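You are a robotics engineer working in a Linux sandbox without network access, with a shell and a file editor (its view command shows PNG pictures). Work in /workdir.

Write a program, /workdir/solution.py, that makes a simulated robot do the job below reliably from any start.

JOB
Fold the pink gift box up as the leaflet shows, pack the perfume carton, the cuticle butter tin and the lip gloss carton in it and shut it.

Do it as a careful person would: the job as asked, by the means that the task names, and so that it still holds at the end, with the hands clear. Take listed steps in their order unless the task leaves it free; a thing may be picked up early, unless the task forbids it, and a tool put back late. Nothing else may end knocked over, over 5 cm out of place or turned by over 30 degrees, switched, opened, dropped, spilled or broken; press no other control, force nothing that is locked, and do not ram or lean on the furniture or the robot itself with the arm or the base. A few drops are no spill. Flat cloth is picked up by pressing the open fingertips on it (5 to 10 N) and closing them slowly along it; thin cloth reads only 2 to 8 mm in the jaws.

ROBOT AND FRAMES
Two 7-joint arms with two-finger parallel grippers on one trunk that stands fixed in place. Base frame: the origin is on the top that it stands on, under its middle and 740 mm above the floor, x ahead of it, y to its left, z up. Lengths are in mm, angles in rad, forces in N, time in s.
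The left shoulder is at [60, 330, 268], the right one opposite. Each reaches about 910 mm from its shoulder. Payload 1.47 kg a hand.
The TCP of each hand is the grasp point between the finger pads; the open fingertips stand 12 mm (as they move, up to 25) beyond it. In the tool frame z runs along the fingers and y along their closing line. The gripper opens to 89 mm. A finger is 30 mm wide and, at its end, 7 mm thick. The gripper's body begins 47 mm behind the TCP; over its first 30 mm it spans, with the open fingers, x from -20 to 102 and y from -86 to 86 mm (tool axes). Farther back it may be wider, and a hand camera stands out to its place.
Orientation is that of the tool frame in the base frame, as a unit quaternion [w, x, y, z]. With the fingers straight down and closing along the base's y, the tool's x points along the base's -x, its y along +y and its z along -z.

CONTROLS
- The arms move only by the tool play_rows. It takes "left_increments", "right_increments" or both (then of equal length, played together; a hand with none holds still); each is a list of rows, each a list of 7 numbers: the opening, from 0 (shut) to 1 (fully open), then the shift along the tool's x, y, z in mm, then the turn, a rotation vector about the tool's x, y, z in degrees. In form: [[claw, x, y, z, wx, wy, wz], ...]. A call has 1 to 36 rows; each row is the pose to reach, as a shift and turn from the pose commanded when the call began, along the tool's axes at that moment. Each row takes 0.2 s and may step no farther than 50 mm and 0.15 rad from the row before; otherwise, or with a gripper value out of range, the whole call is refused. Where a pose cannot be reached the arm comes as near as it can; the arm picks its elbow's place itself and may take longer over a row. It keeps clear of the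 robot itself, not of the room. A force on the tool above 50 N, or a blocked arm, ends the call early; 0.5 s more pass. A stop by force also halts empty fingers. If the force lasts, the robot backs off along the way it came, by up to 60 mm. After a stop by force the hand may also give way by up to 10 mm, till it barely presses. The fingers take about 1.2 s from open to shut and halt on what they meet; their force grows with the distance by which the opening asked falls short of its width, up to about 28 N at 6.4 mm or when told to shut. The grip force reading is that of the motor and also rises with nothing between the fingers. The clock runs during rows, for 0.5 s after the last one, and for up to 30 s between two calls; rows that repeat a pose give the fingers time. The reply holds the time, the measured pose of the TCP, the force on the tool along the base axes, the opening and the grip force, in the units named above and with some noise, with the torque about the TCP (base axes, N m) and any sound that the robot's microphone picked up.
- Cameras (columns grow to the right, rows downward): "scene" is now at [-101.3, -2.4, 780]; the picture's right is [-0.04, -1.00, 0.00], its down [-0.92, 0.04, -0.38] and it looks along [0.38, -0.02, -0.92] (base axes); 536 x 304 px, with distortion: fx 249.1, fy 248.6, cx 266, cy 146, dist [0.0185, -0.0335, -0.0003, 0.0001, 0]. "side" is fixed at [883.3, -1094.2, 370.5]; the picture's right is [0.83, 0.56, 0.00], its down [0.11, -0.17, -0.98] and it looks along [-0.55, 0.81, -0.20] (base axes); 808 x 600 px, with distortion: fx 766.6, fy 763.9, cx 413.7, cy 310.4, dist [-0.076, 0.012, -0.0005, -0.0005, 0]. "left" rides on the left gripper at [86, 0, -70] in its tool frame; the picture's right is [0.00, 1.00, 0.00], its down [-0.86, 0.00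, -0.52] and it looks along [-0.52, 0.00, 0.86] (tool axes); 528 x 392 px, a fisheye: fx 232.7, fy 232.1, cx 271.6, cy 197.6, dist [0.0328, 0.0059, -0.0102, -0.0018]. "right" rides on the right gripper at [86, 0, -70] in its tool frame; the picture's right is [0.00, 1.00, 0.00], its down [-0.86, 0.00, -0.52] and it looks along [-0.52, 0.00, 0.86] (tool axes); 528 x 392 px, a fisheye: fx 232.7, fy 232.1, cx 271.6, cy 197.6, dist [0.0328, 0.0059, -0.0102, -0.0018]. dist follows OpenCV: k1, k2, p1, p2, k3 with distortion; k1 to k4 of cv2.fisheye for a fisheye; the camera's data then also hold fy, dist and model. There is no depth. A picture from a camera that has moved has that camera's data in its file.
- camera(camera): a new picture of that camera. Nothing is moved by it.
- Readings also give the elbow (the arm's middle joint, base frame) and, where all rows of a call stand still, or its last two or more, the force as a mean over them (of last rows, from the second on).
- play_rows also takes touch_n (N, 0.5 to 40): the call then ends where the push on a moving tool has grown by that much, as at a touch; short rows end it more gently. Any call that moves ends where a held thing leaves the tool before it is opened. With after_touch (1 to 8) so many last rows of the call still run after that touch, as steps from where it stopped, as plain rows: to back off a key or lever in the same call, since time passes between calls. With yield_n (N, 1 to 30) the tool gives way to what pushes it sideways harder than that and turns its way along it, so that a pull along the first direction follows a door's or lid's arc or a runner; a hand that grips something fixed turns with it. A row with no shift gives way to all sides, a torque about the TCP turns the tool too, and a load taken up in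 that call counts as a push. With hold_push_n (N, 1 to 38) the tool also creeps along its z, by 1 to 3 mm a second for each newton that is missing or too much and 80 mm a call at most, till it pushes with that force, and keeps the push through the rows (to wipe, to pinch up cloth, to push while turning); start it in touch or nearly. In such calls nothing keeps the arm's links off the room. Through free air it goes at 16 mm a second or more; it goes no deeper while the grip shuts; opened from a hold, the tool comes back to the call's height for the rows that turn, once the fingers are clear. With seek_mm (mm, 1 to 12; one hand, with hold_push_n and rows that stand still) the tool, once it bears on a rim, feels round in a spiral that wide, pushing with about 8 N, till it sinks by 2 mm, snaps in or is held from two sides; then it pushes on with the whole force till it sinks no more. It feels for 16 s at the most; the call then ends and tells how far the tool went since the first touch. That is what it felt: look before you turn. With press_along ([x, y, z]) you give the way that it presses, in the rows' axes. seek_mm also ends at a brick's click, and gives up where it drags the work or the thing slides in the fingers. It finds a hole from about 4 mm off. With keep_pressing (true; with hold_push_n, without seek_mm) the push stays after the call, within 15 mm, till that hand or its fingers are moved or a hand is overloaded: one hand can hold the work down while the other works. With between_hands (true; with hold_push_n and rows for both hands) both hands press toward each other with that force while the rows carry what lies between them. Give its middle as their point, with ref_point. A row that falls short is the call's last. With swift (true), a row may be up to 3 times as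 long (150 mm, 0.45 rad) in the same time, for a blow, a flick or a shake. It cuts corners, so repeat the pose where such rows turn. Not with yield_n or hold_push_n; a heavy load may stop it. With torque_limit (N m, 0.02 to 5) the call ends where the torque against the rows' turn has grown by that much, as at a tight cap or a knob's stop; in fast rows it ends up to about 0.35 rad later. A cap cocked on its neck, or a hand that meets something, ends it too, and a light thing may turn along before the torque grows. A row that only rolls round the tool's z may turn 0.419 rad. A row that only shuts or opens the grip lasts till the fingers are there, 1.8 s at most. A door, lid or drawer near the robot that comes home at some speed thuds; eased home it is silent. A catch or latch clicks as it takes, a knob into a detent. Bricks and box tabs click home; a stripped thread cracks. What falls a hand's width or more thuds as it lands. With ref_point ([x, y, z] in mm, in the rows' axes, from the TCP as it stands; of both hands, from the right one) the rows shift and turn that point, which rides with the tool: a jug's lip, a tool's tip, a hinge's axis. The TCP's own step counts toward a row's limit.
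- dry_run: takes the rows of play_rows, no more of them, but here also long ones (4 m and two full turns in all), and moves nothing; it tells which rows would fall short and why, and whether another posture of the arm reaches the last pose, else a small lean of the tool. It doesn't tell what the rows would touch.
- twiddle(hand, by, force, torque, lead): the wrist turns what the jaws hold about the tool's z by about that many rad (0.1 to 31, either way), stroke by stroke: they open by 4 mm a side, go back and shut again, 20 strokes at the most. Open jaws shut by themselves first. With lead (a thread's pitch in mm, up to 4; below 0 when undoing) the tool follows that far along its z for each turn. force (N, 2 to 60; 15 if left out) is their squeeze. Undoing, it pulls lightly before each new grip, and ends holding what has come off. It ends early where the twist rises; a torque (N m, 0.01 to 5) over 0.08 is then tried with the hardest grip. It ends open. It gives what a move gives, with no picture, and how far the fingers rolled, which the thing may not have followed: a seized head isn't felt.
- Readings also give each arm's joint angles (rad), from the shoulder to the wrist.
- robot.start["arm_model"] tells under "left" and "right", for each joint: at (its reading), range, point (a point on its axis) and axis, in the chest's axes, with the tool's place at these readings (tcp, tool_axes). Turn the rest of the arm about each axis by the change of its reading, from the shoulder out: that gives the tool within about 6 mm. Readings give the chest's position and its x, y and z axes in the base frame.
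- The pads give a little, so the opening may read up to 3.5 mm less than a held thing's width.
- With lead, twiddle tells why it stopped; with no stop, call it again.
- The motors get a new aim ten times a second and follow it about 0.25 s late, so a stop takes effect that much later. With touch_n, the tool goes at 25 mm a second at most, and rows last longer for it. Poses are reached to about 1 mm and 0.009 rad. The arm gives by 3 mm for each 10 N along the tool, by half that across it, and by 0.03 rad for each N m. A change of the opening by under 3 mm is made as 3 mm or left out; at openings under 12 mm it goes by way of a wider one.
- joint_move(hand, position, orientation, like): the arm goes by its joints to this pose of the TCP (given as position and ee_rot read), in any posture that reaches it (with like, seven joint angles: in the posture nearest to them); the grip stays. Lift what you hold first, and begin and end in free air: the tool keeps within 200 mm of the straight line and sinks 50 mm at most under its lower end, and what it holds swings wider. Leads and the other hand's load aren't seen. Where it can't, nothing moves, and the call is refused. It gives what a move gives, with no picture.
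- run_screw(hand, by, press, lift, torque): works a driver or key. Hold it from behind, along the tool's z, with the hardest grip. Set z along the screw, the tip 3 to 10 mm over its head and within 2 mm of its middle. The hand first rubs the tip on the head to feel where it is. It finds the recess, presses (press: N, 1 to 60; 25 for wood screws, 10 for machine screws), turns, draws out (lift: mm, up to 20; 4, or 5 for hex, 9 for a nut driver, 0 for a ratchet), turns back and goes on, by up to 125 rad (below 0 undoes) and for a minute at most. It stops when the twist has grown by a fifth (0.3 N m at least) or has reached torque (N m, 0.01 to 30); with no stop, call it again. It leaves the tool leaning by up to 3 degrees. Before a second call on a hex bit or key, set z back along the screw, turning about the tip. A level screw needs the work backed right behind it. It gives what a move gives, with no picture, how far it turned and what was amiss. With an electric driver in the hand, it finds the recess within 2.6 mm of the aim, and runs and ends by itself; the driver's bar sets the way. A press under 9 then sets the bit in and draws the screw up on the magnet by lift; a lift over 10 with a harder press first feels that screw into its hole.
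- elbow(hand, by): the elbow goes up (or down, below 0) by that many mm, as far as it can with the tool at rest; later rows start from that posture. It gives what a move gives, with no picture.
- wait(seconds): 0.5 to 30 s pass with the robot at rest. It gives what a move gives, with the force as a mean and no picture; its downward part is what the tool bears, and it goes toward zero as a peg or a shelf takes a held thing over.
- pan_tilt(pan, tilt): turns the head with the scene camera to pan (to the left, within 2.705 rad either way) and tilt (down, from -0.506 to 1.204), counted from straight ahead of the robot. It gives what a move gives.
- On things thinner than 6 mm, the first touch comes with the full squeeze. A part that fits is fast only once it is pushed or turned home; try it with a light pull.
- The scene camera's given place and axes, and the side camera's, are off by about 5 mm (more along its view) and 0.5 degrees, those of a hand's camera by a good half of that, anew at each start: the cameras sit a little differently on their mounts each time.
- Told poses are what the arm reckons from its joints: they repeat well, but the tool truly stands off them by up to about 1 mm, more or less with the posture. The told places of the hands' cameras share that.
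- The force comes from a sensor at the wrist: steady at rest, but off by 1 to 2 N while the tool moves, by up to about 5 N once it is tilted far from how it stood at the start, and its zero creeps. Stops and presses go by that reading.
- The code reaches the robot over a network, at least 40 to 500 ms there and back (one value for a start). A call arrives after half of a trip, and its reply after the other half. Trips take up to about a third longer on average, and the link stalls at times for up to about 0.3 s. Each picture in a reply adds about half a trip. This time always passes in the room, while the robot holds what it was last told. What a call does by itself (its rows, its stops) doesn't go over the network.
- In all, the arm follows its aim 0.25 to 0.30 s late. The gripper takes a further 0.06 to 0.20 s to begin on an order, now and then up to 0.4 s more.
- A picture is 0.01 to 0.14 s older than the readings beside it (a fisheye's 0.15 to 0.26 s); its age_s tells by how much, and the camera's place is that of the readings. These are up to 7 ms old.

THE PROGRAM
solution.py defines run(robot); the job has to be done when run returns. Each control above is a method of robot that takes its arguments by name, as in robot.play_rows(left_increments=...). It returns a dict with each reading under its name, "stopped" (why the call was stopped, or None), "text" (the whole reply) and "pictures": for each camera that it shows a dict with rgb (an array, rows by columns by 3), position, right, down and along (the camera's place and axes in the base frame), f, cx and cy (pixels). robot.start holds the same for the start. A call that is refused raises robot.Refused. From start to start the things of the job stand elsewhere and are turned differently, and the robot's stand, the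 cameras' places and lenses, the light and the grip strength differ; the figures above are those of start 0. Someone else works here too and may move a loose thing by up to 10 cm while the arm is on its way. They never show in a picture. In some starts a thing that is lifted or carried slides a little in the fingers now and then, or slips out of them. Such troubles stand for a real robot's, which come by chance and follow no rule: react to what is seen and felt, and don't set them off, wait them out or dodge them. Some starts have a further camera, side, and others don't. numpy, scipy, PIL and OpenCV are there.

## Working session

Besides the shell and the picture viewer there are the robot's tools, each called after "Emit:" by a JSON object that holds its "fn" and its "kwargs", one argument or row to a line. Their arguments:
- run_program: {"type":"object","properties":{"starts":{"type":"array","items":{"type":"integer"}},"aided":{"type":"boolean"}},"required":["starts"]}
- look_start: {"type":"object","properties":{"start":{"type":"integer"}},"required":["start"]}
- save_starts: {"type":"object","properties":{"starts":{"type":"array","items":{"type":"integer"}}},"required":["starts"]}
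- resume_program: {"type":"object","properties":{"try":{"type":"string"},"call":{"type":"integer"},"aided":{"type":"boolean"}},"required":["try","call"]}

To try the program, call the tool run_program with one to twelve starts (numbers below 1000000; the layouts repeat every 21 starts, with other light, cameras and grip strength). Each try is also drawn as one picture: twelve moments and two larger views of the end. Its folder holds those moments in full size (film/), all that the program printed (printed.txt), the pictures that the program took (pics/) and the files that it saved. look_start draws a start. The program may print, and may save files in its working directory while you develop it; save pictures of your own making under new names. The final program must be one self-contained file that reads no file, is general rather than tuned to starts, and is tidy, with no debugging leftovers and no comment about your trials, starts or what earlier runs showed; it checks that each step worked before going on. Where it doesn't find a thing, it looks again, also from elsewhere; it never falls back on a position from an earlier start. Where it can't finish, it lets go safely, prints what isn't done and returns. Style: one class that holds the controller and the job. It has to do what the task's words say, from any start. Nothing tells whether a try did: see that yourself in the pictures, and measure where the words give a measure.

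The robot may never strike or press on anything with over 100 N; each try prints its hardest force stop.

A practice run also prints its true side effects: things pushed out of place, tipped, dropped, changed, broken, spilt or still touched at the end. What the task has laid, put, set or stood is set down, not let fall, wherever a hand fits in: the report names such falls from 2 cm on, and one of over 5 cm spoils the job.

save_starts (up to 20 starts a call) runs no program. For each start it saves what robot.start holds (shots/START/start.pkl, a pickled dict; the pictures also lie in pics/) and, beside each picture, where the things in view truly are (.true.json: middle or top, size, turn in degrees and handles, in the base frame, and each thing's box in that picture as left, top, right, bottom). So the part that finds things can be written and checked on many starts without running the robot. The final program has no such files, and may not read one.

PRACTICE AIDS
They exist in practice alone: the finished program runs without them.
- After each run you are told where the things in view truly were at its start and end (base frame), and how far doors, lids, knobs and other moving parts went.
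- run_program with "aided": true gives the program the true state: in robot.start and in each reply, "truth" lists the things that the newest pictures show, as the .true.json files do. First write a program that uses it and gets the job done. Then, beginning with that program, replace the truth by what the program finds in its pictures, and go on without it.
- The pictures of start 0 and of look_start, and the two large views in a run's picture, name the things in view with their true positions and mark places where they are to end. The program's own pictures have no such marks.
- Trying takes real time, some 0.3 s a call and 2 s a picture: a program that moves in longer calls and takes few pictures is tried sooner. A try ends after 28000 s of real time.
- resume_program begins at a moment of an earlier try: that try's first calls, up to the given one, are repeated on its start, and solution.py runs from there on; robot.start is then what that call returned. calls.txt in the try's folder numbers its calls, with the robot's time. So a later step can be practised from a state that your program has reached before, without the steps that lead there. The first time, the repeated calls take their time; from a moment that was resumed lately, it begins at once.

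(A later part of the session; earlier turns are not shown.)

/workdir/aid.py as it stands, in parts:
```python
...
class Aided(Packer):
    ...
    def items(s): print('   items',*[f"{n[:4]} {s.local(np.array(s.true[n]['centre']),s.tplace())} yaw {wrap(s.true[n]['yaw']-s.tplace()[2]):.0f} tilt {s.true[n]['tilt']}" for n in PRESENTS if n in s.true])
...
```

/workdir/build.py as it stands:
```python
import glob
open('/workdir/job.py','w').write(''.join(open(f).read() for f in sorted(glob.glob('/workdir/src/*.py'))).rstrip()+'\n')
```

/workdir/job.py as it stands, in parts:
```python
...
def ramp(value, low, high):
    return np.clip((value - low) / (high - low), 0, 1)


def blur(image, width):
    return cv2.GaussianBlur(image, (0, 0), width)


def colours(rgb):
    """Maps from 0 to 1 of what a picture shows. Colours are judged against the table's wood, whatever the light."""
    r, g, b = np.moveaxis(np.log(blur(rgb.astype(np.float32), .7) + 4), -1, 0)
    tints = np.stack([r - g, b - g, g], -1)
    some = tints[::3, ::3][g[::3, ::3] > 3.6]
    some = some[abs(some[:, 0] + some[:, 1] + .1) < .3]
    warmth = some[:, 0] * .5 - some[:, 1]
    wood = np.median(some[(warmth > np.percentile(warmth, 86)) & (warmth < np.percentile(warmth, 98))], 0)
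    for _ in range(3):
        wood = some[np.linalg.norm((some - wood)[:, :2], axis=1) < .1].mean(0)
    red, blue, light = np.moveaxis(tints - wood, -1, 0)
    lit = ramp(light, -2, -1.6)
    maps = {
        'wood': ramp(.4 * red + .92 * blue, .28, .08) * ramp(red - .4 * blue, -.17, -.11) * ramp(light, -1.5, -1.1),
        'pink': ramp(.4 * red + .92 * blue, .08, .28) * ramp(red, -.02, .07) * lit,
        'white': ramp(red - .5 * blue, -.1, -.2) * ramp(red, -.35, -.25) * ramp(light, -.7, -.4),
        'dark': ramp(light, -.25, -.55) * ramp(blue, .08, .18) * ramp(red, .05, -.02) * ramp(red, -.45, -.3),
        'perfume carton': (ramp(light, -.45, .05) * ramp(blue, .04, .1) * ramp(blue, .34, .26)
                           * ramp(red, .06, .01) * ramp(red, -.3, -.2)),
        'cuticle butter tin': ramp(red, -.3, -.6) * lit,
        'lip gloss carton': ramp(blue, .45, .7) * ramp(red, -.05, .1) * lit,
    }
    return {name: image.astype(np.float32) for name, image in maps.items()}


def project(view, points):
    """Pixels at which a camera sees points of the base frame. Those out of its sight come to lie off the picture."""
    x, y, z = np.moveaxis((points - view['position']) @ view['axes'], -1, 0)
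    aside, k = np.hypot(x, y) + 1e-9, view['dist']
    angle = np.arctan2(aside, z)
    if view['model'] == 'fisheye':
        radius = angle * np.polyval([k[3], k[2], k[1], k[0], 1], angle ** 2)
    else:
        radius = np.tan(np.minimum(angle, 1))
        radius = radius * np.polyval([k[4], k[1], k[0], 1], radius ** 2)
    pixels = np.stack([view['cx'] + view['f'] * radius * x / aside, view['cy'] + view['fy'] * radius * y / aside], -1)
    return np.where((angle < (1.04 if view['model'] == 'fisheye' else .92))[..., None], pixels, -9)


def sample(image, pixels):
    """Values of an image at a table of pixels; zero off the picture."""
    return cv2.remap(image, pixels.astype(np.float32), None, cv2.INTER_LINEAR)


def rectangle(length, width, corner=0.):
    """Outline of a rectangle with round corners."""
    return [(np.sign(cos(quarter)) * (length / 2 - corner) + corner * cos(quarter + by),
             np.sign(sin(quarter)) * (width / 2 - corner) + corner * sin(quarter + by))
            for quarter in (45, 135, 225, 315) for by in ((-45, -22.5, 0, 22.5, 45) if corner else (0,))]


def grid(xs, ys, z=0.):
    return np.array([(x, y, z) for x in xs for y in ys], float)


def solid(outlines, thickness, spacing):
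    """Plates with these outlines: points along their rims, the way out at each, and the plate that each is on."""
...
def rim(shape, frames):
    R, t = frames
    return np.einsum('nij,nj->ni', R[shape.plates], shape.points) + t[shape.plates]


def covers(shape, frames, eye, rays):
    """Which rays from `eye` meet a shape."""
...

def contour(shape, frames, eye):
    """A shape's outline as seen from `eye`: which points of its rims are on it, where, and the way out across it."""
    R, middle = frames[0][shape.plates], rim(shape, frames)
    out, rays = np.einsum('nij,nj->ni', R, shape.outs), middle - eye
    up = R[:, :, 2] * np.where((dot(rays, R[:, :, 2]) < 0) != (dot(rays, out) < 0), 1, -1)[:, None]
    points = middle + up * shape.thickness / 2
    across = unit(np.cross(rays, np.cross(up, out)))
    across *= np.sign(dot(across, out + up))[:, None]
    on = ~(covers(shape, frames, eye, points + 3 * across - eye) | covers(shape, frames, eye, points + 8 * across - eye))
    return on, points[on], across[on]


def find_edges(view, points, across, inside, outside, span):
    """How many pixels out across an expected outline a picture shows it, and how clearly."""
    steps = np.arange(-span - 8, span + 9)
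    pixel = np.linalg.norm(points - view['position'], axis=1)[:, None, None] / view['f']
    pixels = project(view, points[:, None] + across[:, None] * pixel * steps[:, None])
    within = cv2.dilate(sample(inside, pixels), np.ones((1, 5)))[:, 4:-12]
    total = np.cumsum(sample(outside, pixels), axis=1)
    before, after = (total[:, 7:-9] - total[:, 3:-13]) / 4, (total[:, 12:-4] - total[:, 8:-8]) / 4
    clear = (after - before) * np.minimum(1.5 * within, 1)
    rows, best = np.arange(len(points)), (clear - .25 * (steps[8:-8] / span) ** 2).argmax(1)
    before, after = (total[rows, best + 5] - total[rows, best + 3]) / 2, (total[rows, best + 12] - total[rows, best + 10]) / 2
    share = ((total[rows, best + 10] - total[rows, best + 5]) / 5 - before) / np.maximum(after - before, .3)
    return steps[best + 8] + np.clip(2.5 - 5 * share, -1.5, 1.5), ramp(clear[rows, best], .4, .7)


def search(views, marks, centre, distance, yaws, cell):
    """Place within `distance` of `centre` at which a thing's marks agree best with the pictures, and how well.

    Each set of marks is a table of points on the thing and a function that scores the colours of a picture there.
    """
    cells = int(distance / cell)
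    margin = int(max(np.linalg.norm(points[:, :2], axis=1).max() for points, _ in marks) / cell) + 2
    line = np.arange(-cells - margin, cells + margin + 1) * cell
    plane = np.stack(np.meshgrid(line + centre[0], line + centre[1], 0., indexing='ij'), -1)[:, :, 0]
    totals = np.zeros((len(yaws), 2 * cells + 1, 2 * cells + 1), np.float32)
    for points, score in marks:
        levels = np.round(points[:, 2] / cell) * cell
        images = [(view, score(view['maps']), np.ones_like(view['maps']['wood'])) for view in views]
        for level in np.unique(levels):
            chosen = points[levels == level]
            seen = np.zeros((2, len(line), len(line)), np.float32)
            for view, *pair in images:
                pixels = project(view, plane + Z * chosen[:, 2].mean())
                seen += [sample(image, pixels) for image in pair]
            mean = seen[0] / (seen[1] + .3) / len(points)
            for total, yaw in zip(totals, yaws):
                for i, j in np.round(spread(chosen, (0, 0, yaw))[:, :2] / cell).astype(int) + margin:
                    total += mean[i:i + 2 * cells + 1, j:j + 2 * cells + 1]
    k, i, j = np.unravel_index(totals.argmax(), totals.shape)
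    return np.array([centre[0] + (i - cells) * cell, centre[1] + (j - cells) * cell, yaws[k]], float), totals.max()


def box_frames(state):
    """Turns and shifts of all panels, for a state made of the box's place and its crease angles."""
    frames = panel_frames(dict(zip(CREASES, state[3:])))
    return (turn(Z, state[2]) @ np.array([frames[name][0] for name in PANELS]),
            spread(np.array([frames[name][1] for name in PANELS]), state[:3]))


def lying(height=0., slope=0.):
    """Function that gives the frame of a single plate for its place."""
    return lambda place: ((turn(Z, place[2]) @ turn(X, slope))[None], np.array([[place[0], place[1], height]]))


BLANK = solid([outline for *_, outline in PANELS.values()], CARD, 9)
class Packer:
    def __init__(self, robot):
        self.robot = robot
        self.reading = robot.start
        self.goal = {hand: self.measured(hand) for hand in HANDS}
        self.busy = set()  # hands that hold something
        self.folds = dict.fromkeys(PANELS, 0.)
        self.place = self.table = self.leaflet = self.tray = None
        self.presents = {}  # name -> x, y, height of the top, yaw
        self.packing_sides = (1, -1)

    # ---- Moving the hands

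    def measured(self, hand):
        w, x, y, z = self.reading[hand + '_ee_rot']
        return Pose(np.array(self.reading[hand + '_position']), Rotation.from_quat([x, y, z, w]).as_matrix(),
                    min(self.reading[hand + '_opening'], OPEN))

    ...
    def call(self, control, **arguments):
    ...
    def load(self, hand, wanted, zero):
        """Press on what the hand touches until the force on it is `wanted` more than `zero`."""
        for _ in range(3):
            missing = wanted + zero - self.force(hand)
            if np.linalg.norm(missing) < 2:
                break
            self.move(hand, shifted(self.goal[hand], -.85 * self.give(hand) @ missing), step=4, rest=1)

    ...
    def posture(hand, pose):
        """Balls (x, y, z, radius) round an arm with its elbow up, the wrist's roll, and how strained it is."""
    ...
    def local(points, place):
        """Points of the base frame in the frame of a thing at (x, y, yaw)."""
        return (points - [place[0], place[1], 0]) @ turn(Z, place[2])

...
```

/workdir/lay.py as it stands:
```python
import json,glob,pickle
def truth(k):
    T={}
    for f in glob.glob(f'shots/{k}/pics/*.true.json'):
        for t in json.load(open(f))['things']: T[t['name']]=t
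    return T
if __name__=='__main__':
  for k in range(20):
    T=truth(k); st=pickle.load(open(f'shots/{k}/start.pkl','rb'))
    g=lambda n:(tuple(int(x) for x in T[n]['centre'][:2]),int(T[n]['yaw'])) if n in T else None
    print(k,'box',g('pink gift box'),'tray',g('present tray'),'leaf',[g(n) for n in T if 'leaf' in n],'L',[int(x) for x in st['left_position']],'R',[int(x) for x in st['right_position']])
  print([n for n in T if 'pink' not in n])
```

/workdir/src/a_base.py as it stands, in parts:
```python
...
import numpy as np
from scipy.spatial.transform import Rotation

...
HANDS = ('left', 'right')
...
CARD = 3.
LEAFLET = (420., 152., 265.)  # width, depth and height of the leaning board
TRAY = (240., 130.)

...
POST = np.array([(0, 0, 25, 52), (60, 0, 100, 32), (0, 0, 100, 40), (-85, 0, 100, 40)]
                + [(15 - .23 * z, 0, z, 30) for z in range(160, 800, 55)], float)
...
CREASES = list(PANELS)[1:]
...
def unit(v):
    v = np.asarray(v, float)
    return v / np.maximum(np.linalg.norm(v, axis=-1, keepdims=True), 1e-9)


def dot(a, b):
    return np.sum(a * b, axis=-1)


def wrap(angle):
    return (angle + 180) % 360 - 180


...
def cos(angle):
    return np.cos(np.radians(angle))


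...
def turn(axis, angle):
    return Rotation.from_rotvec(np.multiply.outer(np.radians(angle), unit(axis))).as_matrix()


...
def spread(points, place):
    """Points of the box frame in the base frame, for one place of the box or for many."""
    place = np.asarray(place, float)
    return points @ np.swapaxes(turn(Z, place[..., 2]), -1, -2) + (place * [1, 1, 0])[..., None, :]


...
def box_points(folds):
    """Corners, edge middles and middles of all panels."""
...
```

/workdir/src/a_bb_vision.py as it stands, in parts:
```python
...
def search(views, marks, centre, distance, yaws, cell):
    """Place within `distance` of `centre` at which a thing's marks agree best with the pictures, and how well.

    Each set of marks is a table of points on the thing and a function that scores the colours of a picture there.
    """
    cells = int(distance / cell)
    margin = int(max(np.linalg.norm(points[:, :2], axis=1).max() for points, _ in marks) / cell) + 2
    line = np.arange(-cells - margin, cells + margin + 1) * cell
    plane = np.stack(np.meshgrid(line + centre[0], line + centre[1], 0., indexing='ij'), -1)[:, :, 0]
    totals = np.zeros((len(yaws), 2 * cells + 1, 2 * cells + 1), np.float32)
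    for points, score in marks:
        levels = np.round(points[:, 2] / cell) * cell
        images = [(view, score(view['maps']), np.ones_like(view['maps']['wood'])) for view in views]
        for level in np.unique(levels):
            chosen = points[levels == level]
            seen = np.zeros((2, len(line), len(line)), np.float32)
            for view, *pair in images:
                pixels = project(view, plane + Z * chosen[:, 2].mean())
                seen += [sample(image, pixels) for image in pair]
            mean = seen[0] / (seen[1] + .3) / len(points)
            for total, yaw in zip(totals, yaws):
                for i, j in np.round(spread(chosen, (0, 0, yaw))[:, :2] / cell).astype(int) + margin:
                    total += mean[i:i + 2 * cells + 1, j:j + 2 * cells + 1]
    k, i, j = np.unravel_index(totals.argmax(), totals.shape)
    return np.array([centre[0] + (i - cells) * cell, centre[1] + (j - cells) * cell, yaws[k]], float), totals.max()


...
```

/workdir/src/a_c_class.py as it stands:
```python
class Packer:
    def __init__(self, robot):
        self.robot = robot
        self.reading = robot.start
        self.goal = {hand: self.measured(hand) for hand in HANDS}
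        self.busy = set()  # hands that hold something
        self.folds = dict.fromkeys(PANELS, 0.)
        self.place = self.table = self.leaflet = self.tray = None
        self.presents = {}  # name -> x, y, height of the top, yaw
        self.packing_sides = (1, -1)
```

View /workdir/v/a.png

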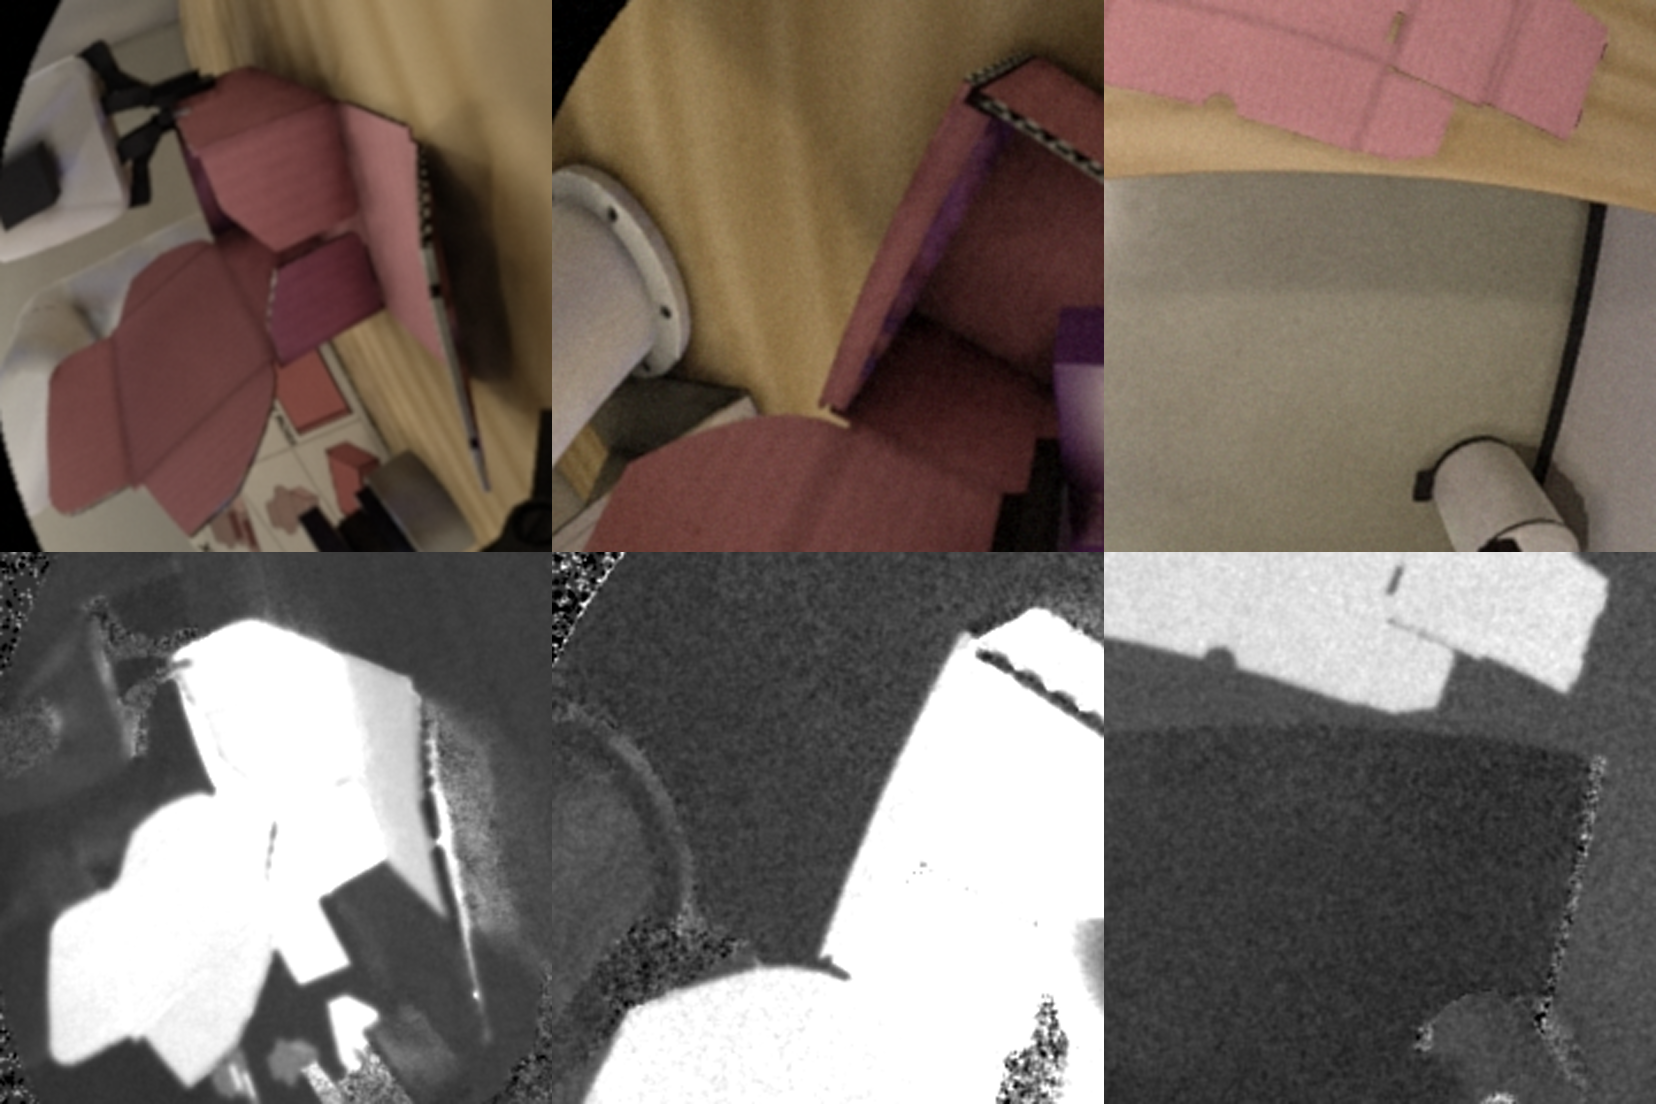

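```bash
cd /workdir; cat > t.py <<'E'
import numpy as np,cv2,pickle,sys
from job import *
rows=[]
for k in (0,1,10,17,13,15):
    st=pickle.load(open(f'shots/{k}/start.pkl','rb')); rgb=st['pictures']['scene']['rgb']
    r,g,b=np.moveaxis(np.log(blur(rgb.astype(np.float32),1.5)+4),-1,0)
    A=r-g;B=b-g; m=.92*A+.38*B; y=.38*A-.92*B
    lit=g>3.8; m0=np.median(m[lit]); y0=np.percentile(y[lit&(abs(m-m0)<.06)],15); print(k,m0,y0,np.percentile(y[lit],92)-y0)
    f=lambda x:cv2.applyColorMap(np.clip(x*255,0,255).astype(np.uint8),cv2.COLORMAP_TURBO)
    rows.append(cv2.resize(np.hstack([rgb[...,::-1],f((m-m0)*5+.5),f((y-y0)*2.2+.1)]),None,fx=.5,fy=.5,interpolation=cv2.INTER_AREA))
cv2.imwrite('v/a.png',np.vstack([np.hstack(rows[i:i+2]) for i in range(0,6,2)]))
E
python t.py
```

```text
0 -0.014685797 0.020922186 0.38954276
1 0.04636413 0.09227017 0.35251823
10 0.028268453 0.0775577 0.32554418
17 0.021207409 0.036022946 0.34953254
13 0.04042844 0.065204695 0.3519237
15 0.05613391 0.105495356 0.4933001
```

View /workdir/v/a.png

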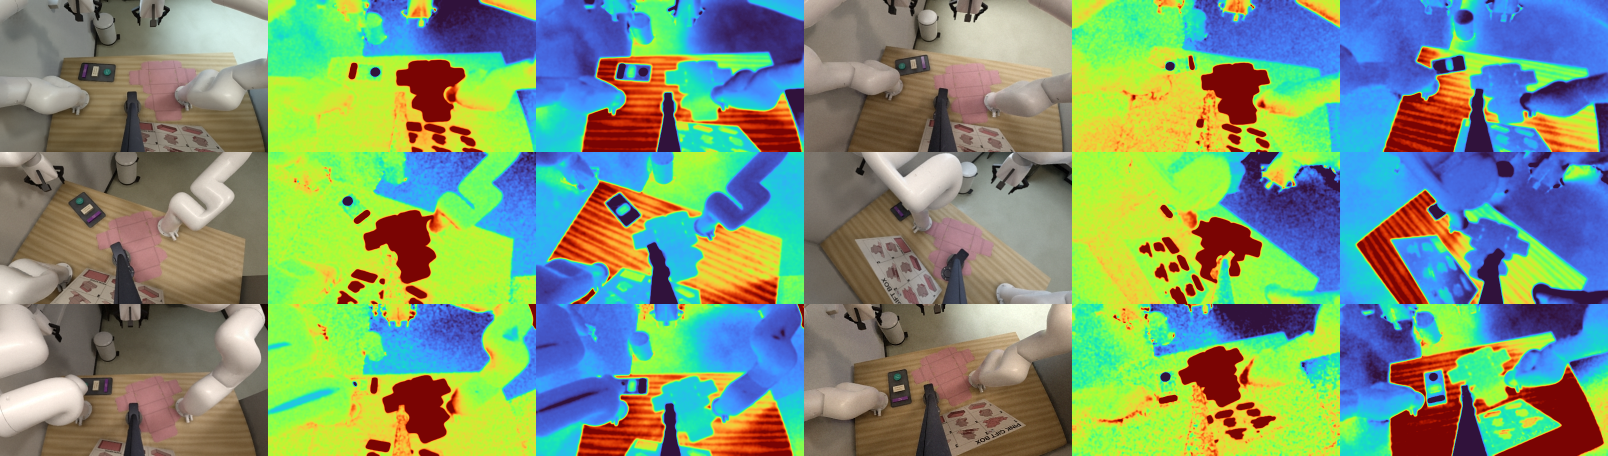

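```bash
cd /workdir; python - <<'E'
s=open('src/a_bb_vision.py').read()
i=s.index('def colours'); j=s.index('def project')
s=s[:i]+'''def colours(rgb):
    """Maps that are about 1 where a picture shows a thing's colour, and about 0 round it.

    Tints are measured from those of the wood and of the grey things in the same picture, whatever the light.
    """
    r, g, b = np.moveaxis(np.log(blur(rgb.astype(np.float32), .7) + 4), -1, 0)
    pink, yellow = .92 * r - 1.3 * g + .38 * b, .38 * r + .54 * g - .92 * b
    bright = g > min(3.7, np.median(g))
    wooden = bright & (yellow > np.percentile(yellow[bright], 82))
    pink, light = pink - np.median(pink[wooden]), g - np.median(g[wooden])
    yellow = yellow - np.percentile(yellow[bright & (abs(pink) < .07)], 8)
    lit, plain = ramp(light, -1.9, -1.5), ramp(abs(pink), .16, .08)
    maps = {
        'lit': lit,
        'pink': pink / .25 * lit,
        'wood': ramp(yellow + 2.5 * np.minimum(pink, 0), .08, .2) * plain * lit,
        'grey': 1 - yellow / .25,
        'perfume carton': np.minimum(light - yellow + .7, 1.2) * plain,
        'cuticle butter tin': -pink / .6 * lit,
        'lip gloss carton': np.minimum(-yellow / .35, pink / .4) * lit,
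    }
    return {name: image.astype(np.float32) for name, image in maps.items()}


'''+s[j:]
i=s.index('def contour'); j=s.index('def search')
s=s[:i]+'''def contour(shape, frames, eye):
    """The outline of a shape's faces as seen from `eye`: which rim points are on it, where, and the way across it."""
    R, middle = frames[0][shape.plates], rim(shape, frames)
    out, up, rays = np.einsum('nij,nj->ni', R, shape.outs), R[:, :, 2], unit(middle - eye)
    facing = dot(rays, up)
    below = (facing > 0) != (dot(rays, out) < 0) * (shape.thickness > CARD)
    points = middle + up * np.where(below, -.5, .5)[:, None] * shape.thickness
    across = unit(np.cross(rays, np.cross(up, out)))
    across *= np.sign(dot(across, out))[:, None]
    on = abs(facing) > .12
    for far in (3, 8):
        on &= ~covers(shape, frames, eye, points + far * across - eye)
    return on, points[on], across[on]


def hidden(eye, points, balls):
    """Which points lie behind one of the balls."""
    rays, centres = points - eye, balls[:, :3] - eye
    along = unit(rays) @ centres.T
    return ((dot(centres, centres) - along ** 2 < balls[:, 3] ** 2) & (along > 0)
            & (along < np.linalg.norm(rays, axis=1)[:, None])).any(1)


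def in_sight(view, points):
    """Which points are in a camera's picture and not behind the robot."""
    column, row = project(view, points).T
    aside = abs(column - view['cx'])
    last = view['cy'] * 2 - 12 if view['name'] == 'scene' else np.where(aside > 175, 320, 222)
    return (row > 10) & (row < last) & (aside < view['cx'] - 20) & ~hidden(view['position'], points, view['balls'])


def find_edges(view, colour, points, across, span):
    """By how many pixels the edge of a colour lies out across an expected outline, and how clear it is."""
    steps, rows = np.arange(-span - 8, span + 9), np.arange(len(points))
    pixel = np.linalg.norm(points - view['position'], axis=1)[:, None, None] / view['f']
    pixels = project(view, points[:, None] + across[:, None] * pixel * steps[:, None])
    values, lit = (sample(view['maps'][name], pixels) for name in (colour, 'lit'))

    def mean(profile, first, last):
        return np.mean([profile[:, 8 + k:9 + k + 2 * span] for k in range(first, last + 1)], 0)
    within, without = mean(values, -4, -2), mean(values, 2, 4)
    slope = np.minimum(mean(values, -2, -1), 1.2) - mean(values, 1, 2)
    clear = np.minimum(np.minimum(within, 1) - without, 1) * (mean(lit, 4, 8) > .8) * (mean(lit, -7, -3) > .8)
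    best = (clear + .5 * slope - .25 * (steps[8:-8] / span) ** 2).argmax(1)
    share = (mean(values, -2, 2) - mean(values, 3, 4)) / np.maximum(mean(values, -4, -3) - mean(values, 3, 4), .2)
    return steps[best + 8] + np.clip(5 * share[rows, best] - 2.5, -1.5, 1.5), ramp(clear[rows, best], .25, .5)


def max_rectangle(scores):
    """Sum, first and last row and first and last column of the block of a table of scores that has the highest sum."""
    total = cv2.integral(scores.astype(np.float32))
    first, last = 0, scores.shape[1]
    for axis in (0, 1, 0, 1, 0, 1):
        across, line = (first, last), (total.T if axis else total)[:, [first, last]] @ [-1, 1]
        last = int((line - np.minimum.accumulate(line)).argmax())
        first = int(line[:last + 1].argmin())
    return line[last] - line[first], *across, first, last


'''+s[j:]
open('src/a_bb_vision.py','w').write(s)
s=open('src/a_c_class.py').read()
s=s.replace("""        self.packing_sides = (1, -1)
""","""        self.packing_sides = (1, -1)
        self.mounts = {name: np.zeros(6) for name in (*HANDS, 'scene')}  # shift and turn of each camera on its mount
        self.mount_doubt = np.diag(np.r_[[3.] * 3, [.4] * 3, [3.] * 3, [.4] * 3, [6.] * 3, [.6] * 3] ** 2)
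""")
open('src/a_c_class.py','w').write(s)
E
cat > src/d_see.py <<'E'
    # ---- Seeing

    def mounted(self, view):
        """A view with its camera where it has been found to sit."""
        axes, mount = np.column_stack([view[key] for key in ('right', 'down', 'along')]), self.mounts[view['name']]
        return {**view, 'position': view['told'] + axes @ mount[:3],
                'axes': axes @ Rotation.from_rotvec(np.radians(mount[3:])).as_matrix()}

    def blinds(self, camera, poses):
        """Balls round the parts of the robot that may hide things from a camera."""
        arms = [self.posture(hand, pose)[0][16 * (hand == camera):] for hand, pose in poses.items()]
        return np.vstack([POST[:None if camera in HANDS else 9], *arms])

    def view(self, camera, picture=None):
        picture = picture or self.call('camera', camera=camera)['pictures'][camera]
        return self.mounted({**picture, 'name': camera, 'told': np.array(picture['position']), 'maps': colours(picture['rgb']),
                             'balls': self.blinds(camera, {hand: self.measured(hand) for hand in HANDS})})

    def sight_lines(self, view, shape, frames, slopes):
        """Outline points in a camera's sight, the way across at each, and how many pixels they move that way for
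        each unit of the shape's state and of the cameras' mounts."""
        on, points, across = contour(shape, frames, view['position'])
        seen = in_sight(view, points)
        points, across, rays = points[seen], across[seen], points[seen] - view['position']
        mounts = np.zeros((len(points), len(self.mounts), 6))
        mounts[:, list(self.mounts).index(view['name'])] = -np.c_[across @ view['axes'],
                                                                  np.radians(np.cross(rays, across)) @ view['axes']]
        rates = np.c_[dot(slopes[:, on][:, seen], across).T, mounts.reshape(len(points), 6 * len(self.mounts))]
        return points, across, rates * view['f'] / np.linalg.norm(rays, axis=1)[:, None]

    @staticmethod
    def slopes(shape, frames, state):
        here = rim(shape, frames(state))
        return np.array([(rim(shape, frames(state + .1 * step)) - here) * 10 for step in np.eye(len(state))])

    def fit(self, views, shape, frames, colour, state, expected, doubt, calibrate=False):
        """Adjust the state of a shape until its outline lies on the edges of a colour in the pictures.

        `expected` and `doubt` are the mean and spread of what was known before. Returns the state, the covariance
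        of it and of the cameras' mounts, and the share of the outline in sight that was found.
        """
        kept, count = self.mounts, len(state)
        expected = np.concatenate([expected, *kept.values()])
        state = np.concatenate([state, *kept.values()])
        known = np.linalg.inv(block_diag(np.diag(np.square(doubt)), self.mount_doubt))
        for span in (16, 12, 8, 6, 4, 3, 3):
            now, slopes = frames(state[:count]), self.slopes(shape, frames, state[:count])
            rows = [np.zeros((0, len(state) + 2))]
            for view in map(self.mounted, views):
                points, across, rates = self.sight_lines(view, shape, now, slopes)
                if len(points):
                    rows.append(np.c_[rates, np.transpose(find_edges(view, colour, points, across, span))])
            rows = np.vstack(rows)
            rates, offsets, clear = rows[:, :-2], rows[:, -2], rows[:, -1]
            step = np.zeros(len(state))
            for scale in np.array([1, .6, .4, .3]) * max(span, 4):
                weights = clear / (1 + ((offsets - rates @ step) / scale) ** 2) ** 2 / max(span / 2.5, EDGE_NOISE) ** 2
                covariance = np.linalg.inv(known + rates.T * weights @ rates)
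                step = covariance @ (rates.T @ (weights * offsets) + known @ (expected - state))
            state = state + step
            self.mounts = dict(zip(kept, state[count:].reshape(-1, 6)))
        if calibrate:
            self.mount_doubt = covariance[count:, count:]
        else:
            self.mounts = kept
        return state[:count], covariance, np.sum((clear > .5) & (abs(offsets - rates @ step) < 2)) / (len(clear) + 5)

    def find_table(self, views):
        """The table's top is the rectangle that holds the most wood and the least of the room."""
        line = np.arange(-1100, 1101, 10.)
        plane = grid(line, line)
        total, count = np.zeros((2, len(plane)))
        for view in views:
            seen, pixels = in_sight(view, plane), project(view, plane).reshape(len(line), -1, 2)
            top = np.maximum(view['maps']['wood'], ramp(view['maps']['pink'], .4, .7))
            total += seen * (sample(top, pixels).ravel() - .3)
            count += seen
        scores = (total / np.maximum(count, 1) - .02).reshape(len(line), -1).astype(np.float32)
        best = (-np.inf,)
        for yaw in np.arange(0, 90, .75):
            turned = (plane @ turn(Z, yaw).T - line[0])[:, 1::-1].reshape(len(line), -1, 2) / 10
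            best = max(best, (*max_rectangle(sample(scores, turned)), yaw))
        x0, x1, y0, y1 = np.array(best[1:5]) * 10 + line[0] - 5
        centre = turn(Z, best[5]) @ [(x0 + x1) / 2, (y0 + y1) / 2, 0]
        self.table = (np.array([*centre[:2], best[5] + 90 * (y1 - y0 > x1 - x0)]), sorted((x1 - x0, y1 - y0))[::-1])

    def find_leaflet(self, views):
        """The leaflet is a leaning board with pink drawings on white. It tells which side of the table is the back."""
        width, depth, height = LEAFLET
        slope, length = np.degrees(np.arctan2(height, depth)), np.hypot(depth, height)
        place, size = self.table

        def drawings(maps):
            ink = ramp(maps['pink'], .3, .7)
            return np.minimum(blur(ink, 5), blur((1 - ink) * (1 - maps['wood']) * maps['lit'], 5)) * 4 - maps['wood']
        board = grid(np.linspace(-.47, .47, 12) * width, np.linspace(.04, .8, 8) * length) @ turn(X, slope).T
        around = np.vstack([grid(np.linspace(-.5, .5, 12) * width, [-12]),
                            grid([-width / 2 - 15, width / 2 + 15], np.linspace(0, 200, 6)) @ turn(X, slope).T])
        yaws = (place[2] + np.arange(-30, 31, 3) + [[0], [180]]).ravel()
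        found, score = search(views, [(board, drawings), (around, lambda maps: .4 * maps['wood'])], place, size[0] / 2, yaws, 10)
        shape = solid([np.array(rectangle(width, length)) + [0, length / 2]], 1, 12)
        self.leaflet = self.fit(views, shape, lying(0, slope), 'grey', found, found, (12, 12, 3))[0]
        if cos(self.leaflet[2] - place[2]) < 0:
            place[2] += 180
        return score

    def find_tray(self, views):
        """The tray is a grey oblong on the wood, with teal and purple on it."""
        def colourful(maps):
            return blur(ramp(np.maximum(maps['cuticle butter tin'], maps['lip gloss carton']), .4, .8), 2) * 3
        length, width = TRAY
        face = grid(np.linspace(-.45, .45, 8) * length, np.linspace(-.43, .43, 4) * width, 8)
        around = solid([rectangle(length + 28, width + 28)], 0, 25).points
        marks = [(face, lambda maps: -maps['wood'] - ramp(maps['pink'], .4, .7) * ramp(maps['lip gloss carton'], .4, .2)),
                 (around, lambda maps: maps['wood']), (grid(np.linspace(-.42, .42, 15) * length, [0], 20), colourful)]
        found, score = search(views, marks, self.table[0], self.table[1][0] / 2 + 60, np.arange(0, 180, 6), 8)
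        shape = solid([rectangle(length, width, 16)], 10, 10)
        return self.fit(views, shape, lying(), 'grey', found, found, (10, 10, 5))[0], score

    def search_box(self, views, centre, distance, yaws):
        def pink(maps):
            return ramp(maps['pink'], .25, .6) - 1.5 * maps['wood'] - .1
        return search(views, [(box_points(self.folds), pink)], centre, distance, yaws, 8)

E
sed -i 's/^from scipy.spatial.transform import Rotation/from scipy.linalg import block_diag\nfrom scipy.spatial.transform import Rotation/; s/^TRAY = (240., 130.)/TRAY = (240., 130.)\nEDGE_NOISE = 1.6  # pixels/' src/a_base.py
cat > vis.py <<'E'
import numpy as np,cv2,pickle
from job import *
class R:
    class Refused(Exception): pass
    def __init__(s,st): s.start=st
def draw(im,view,P,col,s=1,r=0):
    for p in project(view,P):
        if p[0]>=0: cv2.circle(im,(int(round((p[0]+.5)*s-.5)),int(round((p[1]+.5)*s-.5))),r,col,-1)
E
cat > t.py <<'E'
import sys,time
from vis import *
from lay import truth
np.set_printoptions(precision=1,suppress=True,linewidth=200)
ims=[]; env={}
for k in map(int,sys.argv[1:]):
    t0=time.time(); st=pickle.load(open(f'shots/{k}/start.pkl','rb')); d=Packer(R(st)); T=truth(k)
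    views=[d.view(c,st['pictures'][c]) for c in ('scene','left','right')]
    d.find_table(views[:1]); sl=d.find_leaflet(views); tr,stt=d.find_tray(views)
    b,sb=d.search_box(views,d.table[0],d.table[1][0]/2,np.arange(0,360,6))
    s0=np.r_[b,np.zeros(len(CREASES))]; x,C,q=d.fit(views,BLANK,box_frames,'pink',s0,s0,[20,20,8]+[.1]*len(CREASES))
    B=T['pink gift box']; Tr=T['present tray']; L=T.get('gift box leaflet')
    print(k,'table',d.table[0],np.array(d.table[1]),'leaf',d.leaflet,round(sl,2),L and d.local(np.array(L['centre']),d.leaflet)[:2],L and round(wrap(L['yaw']-d.leaflet[2]),1),'tray',tr[:2]-Tr['centre'][:2],round((tr[2]-Tr['yaw'])%180-90,1),round(stt,2),'box',x[:2]-B['centre'][:2],round(wrap(x[2]-B['yaw']),1),round(sb,2),round(q,2),'%.1fs'%(time.time()-t0))
    im=views[0]['rgb'][...,::-1].copy()
    draw(im,views[0],spread(solid([rectangle(*d.table[1])],0,10).points,d.table[0]),(0,255,255))
    draw(im,views[0],spread((solid([rectangle(420,305)],0,10).points+[0,152.5,0])@turn(X,60).T,d.leaflet),(255,0,0))
    draw(im,views[0],spread(solid([rectangle(*TRAY)],0,10).points,tr),(0,255,0)); draw(im,views[0],rim(BLANK,box_frames(x)),(255,255,255))
    ims.append(cv2.resize(im,None,fx=.75,fy=.75,interpolation=cv2.INTER_AREA))
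while len(ims)%4: ims.append(ims[0]*0)
cv2.imwrite('v/a.png',np.vstack([np.hstack(ims[i:i+4]) for i in range(0,len(ims),4)]))
E
python build.py; python t.py $(seq 0 19)
```

```text
0 table [  74.8 -133.    87.8] [1230.  550.] leaf [-102.6 -169.1   84.7] 0.64 None None tray [0.6 3.5] 0.4 1.4 box [-58.  41.] 96.3 0.4 0.21 0.7s
1 table [  -8.6 -109.7   85.5] [1190.  630.] leaf [ -95.1 -139.5   91.1] 0.56 None None tray [-0.4  1. ] 0.6 1.53 box [-53.2 -75. ] -97.8 0.45 0.19 0.7s
2 table [ 339.6 -171.2  271.5] [1230.  840.] leaf [ 394.8 -142.4  266.4] 0.73 [ 3.4 97.6] -0.4 tray [-5.6  3.5] 0.6 0.74 box [56.4 44.1] -95.1 0.27 0.26 0.8s
3 table [ 250. -290.  270.] [990. 630.] leaf [ 384.3 -169.9  271.4] 0.68 [ 1.5 97.7] -0.4 tray [6.9 0.3] 0.1 0.91 box [41.1 27.8] -127.3 0.31 0.2 0.8s
4 table [ 355. -255.  270.] [1080.  840.] leaf [ 392.7 -155.1  278.2] 0.74 [  4.2 100.7] -0.2 tray [-1.8  2.8] -0.0 1.06 box [41.6 31.4] -128.7 0.27 0.21 0.7s
5 table [  25. -130.   90.] [1210.  680.] leaf [-92.7 -31.1  92.6] 0.58 None None tray [-0.5  0.2] 0.0 1.47 box [-36.2 -74. ] -102.8 0.32 0.17 0.7s
6 table [ 56.6 -99.   45. ] [1230.  510.] leaf [-86.9  30.3  44.4] 0.57 None None tray [0.4 3.2] 0.3 1.82 box [-194.    92.3] -120.7 0.22 0.12 0.7s
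7 table [ 295. -330.  270.] [1010.  800.] leaf [ 343.  -296.2  267. ] 0.82 [ 1.6 99.3] 0.0 tray [-1.   4.1] 0.5 1.32 box [ 53.8 -17.8] 89.0 0.26 0.23 0.7s
8 table [-105.  160.   90.] [1170.  840.] leaf [-138.8   95.7   88.3] 0.6 None None tray [ 3.8 -6.8] -0.4 0.96 box [-106.4    6.4] -107.7 0.27 0.23 0.8s
9 table [ 40.9 113.7  45.8] [1150.  850.] leaf [-74.2  62.2  41.4] 0.49 None None tray [4.4 5.7] -0.1 1.66 box [0.9 1.2] 0.3 0.29 0.78 0.7s
10 table [ 31.8 -81.3  45. ] [1220.  570.] leaf [-98.6  25.3  50.1] 0.51 None None tray [-2.3 -0.1] 0.4 1.8 box [-119.    33.7] -101.4 0.31 0.14 0.7s
11 table [ 465. -175.  270.] [1240. 1060.] leaf [ 393.5 -154.3  269.6] 0.8 [-1.9 92.5] 0.4 tray [-3.3  1.6] 1.1 0.77 box [76.2 71. ] -133.3 0.27 0.18 0.7s
12 table [ 338.3 -178.4  267.8] [1240.  800.] leaf [ 368.7 -240.   252.9] 0.63 [ 0.8 95.8] -0.9 tray [-4.9  2.4] 0.1 1.08 box [196.3  16.5] -134.2 0.37 0.2 0.7s
13 table [  70. -100.   90.] [1250.  490.] leaf [-139.1  -12.9   79.8] 0.34 None None tray [-2.7 -0.9] -0.4 1.26 box [ -9.4 -64.1] -28.2 0.38 0.21 0.7s
14 table [ 355. -160.  270.] [1230.  840.] leaf [ 395.9 -161.4  273.5] 0.75 [ 0.4 95.3] 0.5 tray [ 1.  -0.9] -0.8 0.92 box [44.9 69.2] -108.8 0.27 0.26 0.9s
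15 table [ -25. -150.   90.] [1290.  800.] leaf [ -95.7 -119.5   97.4] 0.45 None None tray [-1.7  2.3] 0.4 1.34 box [-38.2  37. ] 95.4 0.37 0.18 0.8s
16 table [ 335. -165.  270.] [1240.  820.] leaf [ 375.7 -251.4  263.3] 0.61 [ 6.  98.7] -0.3 tray [ 0.3 -2.4] 0.7 0.83 box [55.2 70.5] -111.8 0.28 0.24 0.7s
17 table [-110.  125.   90.] [1220.  810.] leaf [-136.6  170.7   82. ] 0.81 None None tray [-50.6  63.3] 89.4 1.21 box [-15.6 -96.2] -110.8 0.2 0.19 0.7s
18 table [ 300. -335.  270.] [1020.  830.] leaf [ 337.7 -169.2  278.7] 0.81 [-0.5 97.5] 0.3 tray [2.4 2.3] -0.0 1.36 box [49.7 49.8] -97.8 0.26 0.27 0.7s
19 table [ 255. -235.  270.] [1060.  640.] leaf [ 392.7 -156.5  267.9] 0.7 [ 1.  94.4] 0.1 tray [ 74.9 -16. ] 89.9 0.72 box [52.  66.7] -118.8 0.21 0.15 0.7s
```

View /workdir/v/a.png

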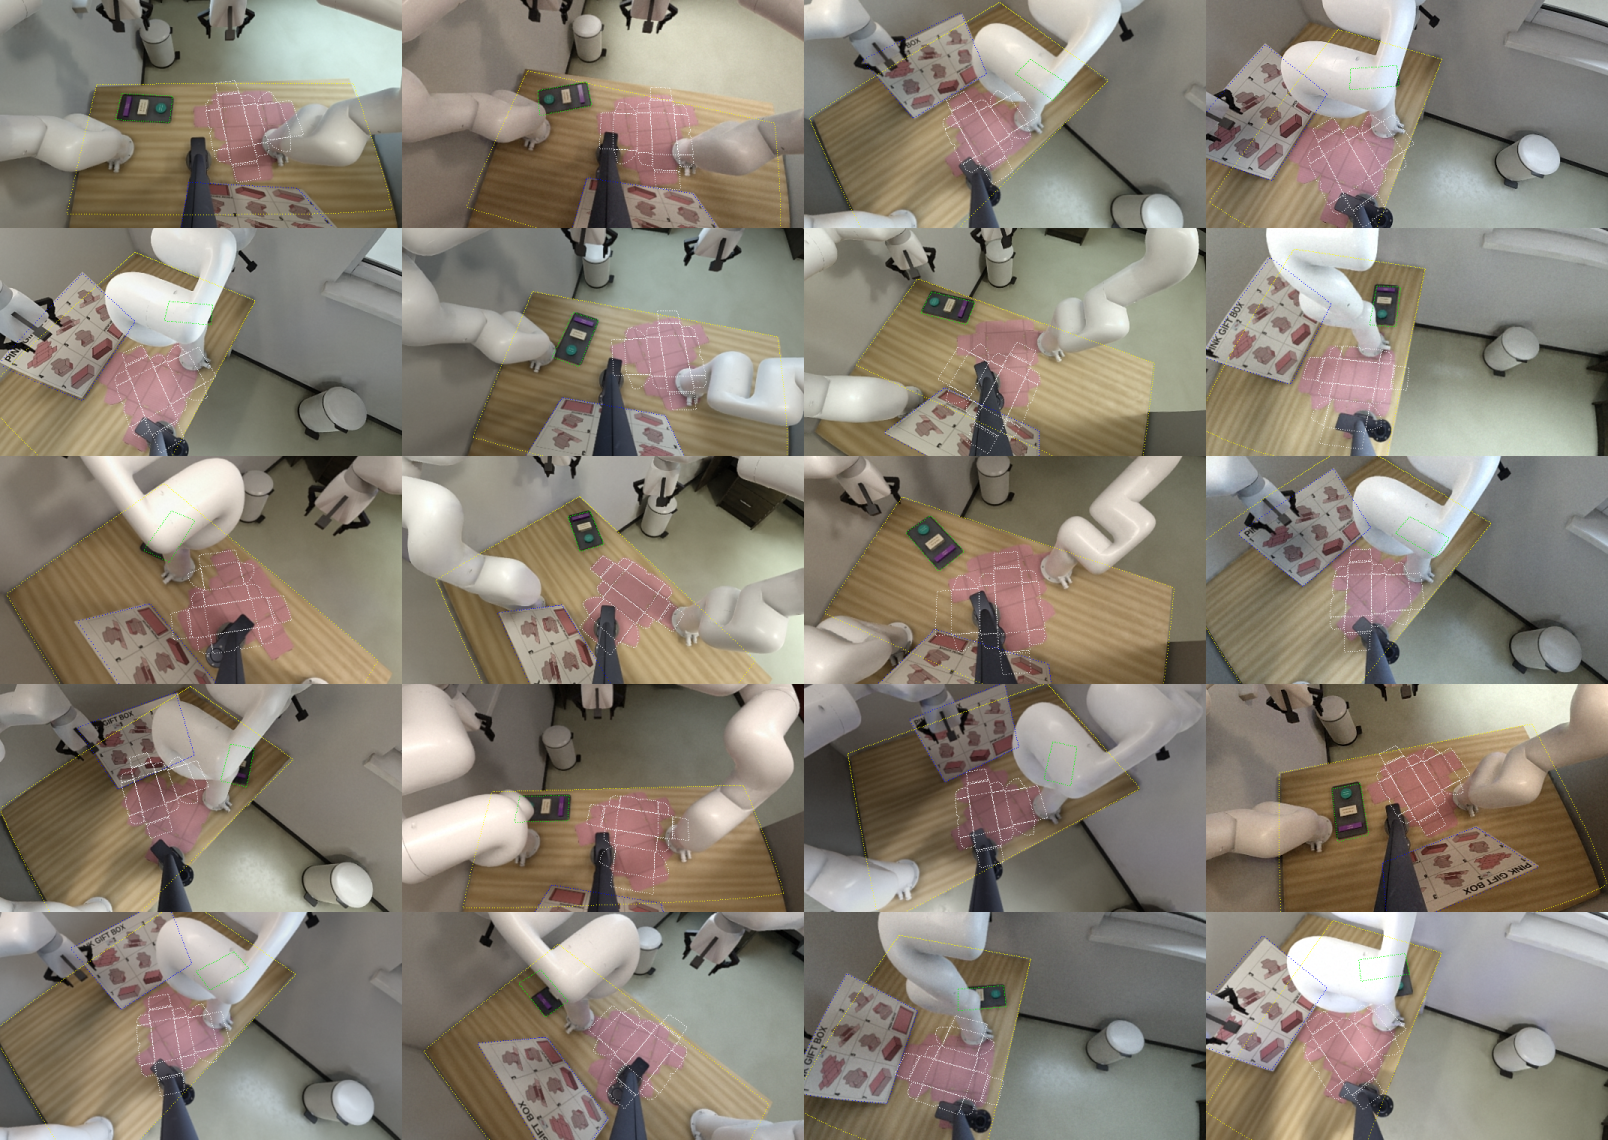

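```bash
cd /workdir; python - <<'E'
s=open('src/a_bb_vision.py').read()
s=s.replace("""    Each set of marks is a table of points on the thing and a function that scores the colours of a picture there.
""","""    Each set of marks has points of the thing, a function that scores a picture's colours from -1 to 1, and a weight.
""")
s=s.replace("""    for points, score in marks:
        levels = np.round(points[:, 2] / cell) * cell
        images = [(view, score(view['maps']), np.ones_like(view['maps']['wood'])) for view in views]
""","""    for points, score, weight in marks:
        levels = np.round(points[:, 2] / cell) * cell
        images = [score(view['maps']) for view in views]
""")
s=s.replace("""            seen = np.zeros((2, len(line), len(line)), np.float32)
            for view, *pair in images:
                pixels = project(view, plane + Z * chosen[:, 2].mean())
                seen += [sample(image, pixels) for image in pair]
            mean = seen[0] / (seen[1] + .3) / len(points)
""","""            seen = np.array([sample(image, project(view, plane + Z * chosen[:, 2].mean())) for view, image in zip(views, images)])
            mean = seen.sum(0) / np.maximum(np.minimum(2 * abs(seen), 1).sum(0), 1) * weight / len(points)
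""")
s=s.replace("for points, _ in marks) / cell","for points, *_ in marks) / cell")
open('src/a_bb_vision.py','w').write(s)
s=open('src/d_see.py').read()
s=s.replace("[(board, drawings), (around, lambda maps: .4 * maps['wood'])]","[(board, drawings, 1), (around, lambda maps: maps['wood'], .4)]")
s=s.replace(".4, .8), 2) * 3",".4, .8), 2)")
s=s.replace("""        marks = [(face, lambda maps: -maps['wood'] - ramp(maps['pink'], .4, .7) * ramp(maps['lip gloss carton'], .4, .2)),
                 (around, lambda maps: maps['wood']), (grid(np.linspace(-.42, .42, 15) * length, [0], 20), colourful)]
""","""        marks = [(face, lambda maps: -maps['wood'] - ramp(maps['pink'], .4, .7) * ramp(maps['lip gloss carton'], .4, .2), 2),
                 (around, lambda maps: maps['wood'], 1), (grid(np.linspace(-.42, .42, 15) * length, [0], 20), colourful, 1)]
""")
i=s.index("    def search_box")
s=s[:i]+'''    def search_box(self, views, centre, distance, yaws):
        def pink(maps):
            return ramp(maps['pink'], .25, .55) - maps['wood']
        frames = box_frames(np.r_[0, 0, 0, [self.folds[name] for name in CREASES]])
        within = rim(BLANK._replace(points=BLANK.points - 8 * BLANK.outs), frames)[::2]
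        around = rim(BLANK._replace(points=BLANK.points + 10 * BLANK.outs), frames)
        around = around[(around[:, 2] < 9) & ~covers(BLANK, frames, Z * 1e4, around - Z * 1e4)][::2]
        marks = [(within, pink, 1), (around, lambda maps: -pink(maps), len(around) / len(within))]
        return search(views, marks[:1 + (len(around) > 0)], centre, distance, yaws, 8)

'''
open('src/d_see.py','w').write(s)
E
python build.py; python t.py $(seq 0 19) | sed 's/table.*tray/tray/'
```

```text
0 tray [-0.1  2.7] 0.6 0.9 box [0.6 1.7] 0.3 1.01 0.72 1.0s
1 tray [-0.4  1. ] 0.6 1.01 box [ 0.5 -0.8] 0.2 0.95 0.7 0.9s
2 tray [-4.5  3.2] 0.3 1.03 box [-3.2 -1.4] -0.0 0.81 0.72 1.0s
3 tray [6.9 1.3] -0.0 1.19 box [ 0.3 -0.8] 0.3 0.79 0.76 0.8s
4 tray [-1.9  2.9] 0.2 1.22 box [-4.5  1.6] 0.1 0.93 0.78 0.8s
5 tray [-0.5  0.2] 0.0 1.1 box [-0.2 -0.2] 0.6 0.92 0.71 0.9s
6 tray [0.4 3.2] 0.3 1.01 box [-3.7  1. ] -0.7 0.88 0.76 1.0s
7 tray [0.  4.1] 0.7 0.79 box [-1.6 -2.2] 0.1 0.83 0.7 0.8s
8 tray [ 5.1 -6.8] -0.4 1.1 box [-2.5 -2.1] 0.6 0.98 0.79 1.0s
9 tray [4.4 6.3] -0.1 0.74 box [1.1 0.9] 0.3 0.98 0.78 0.9s
10 tray [-2.3 -0.1] 0.4 1.28 box [-0.3  0.1] 0.5 0.86 0.71 0.9s
11 tray [-2.2  1.6] 1.1 1.07 box [-0.3 -3.8] -0.3 0.88 0.75 0.8s
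12 tray [-2.8  3.4] -0.1 1.08 box [-1.  -0.9] -0.4 0.91 0.77 0.8s
13 tray [-2.7 -0.9] -0.4 1.28 box [-2.1 -2.8] -0.3 1.07 0.78 1.0s
14 tray [ 1.  -0.9] -0.8 1.21 box [ 0.5 -2.7] 0.1 0.87 0.82 1.1s
15 tray [-1.7  2.3] 0.4 0.72 box [ 0.8 -0.7] 0.5 1.1 0.73 1.1s
16 tray [-1.  -2.3] 0.8 1.11 box [-4.7 -2. ] -0.1 0.88 0.65 1.0s
17 tray [-0.7 -4.1] -0.1 1.13 box [-2.5 -1.6] -0.0 0.8 0.75 1.0s
18 tray [2.4 2.3] -0.0 1.24 box [ 0.4 -1.1] 0.9 0.8 0.7 0.9s
19 tray [2.5 5.1] -0.2 0.93 box [2.7 0.7] -0.2 0.87 0.75 0.9s
```

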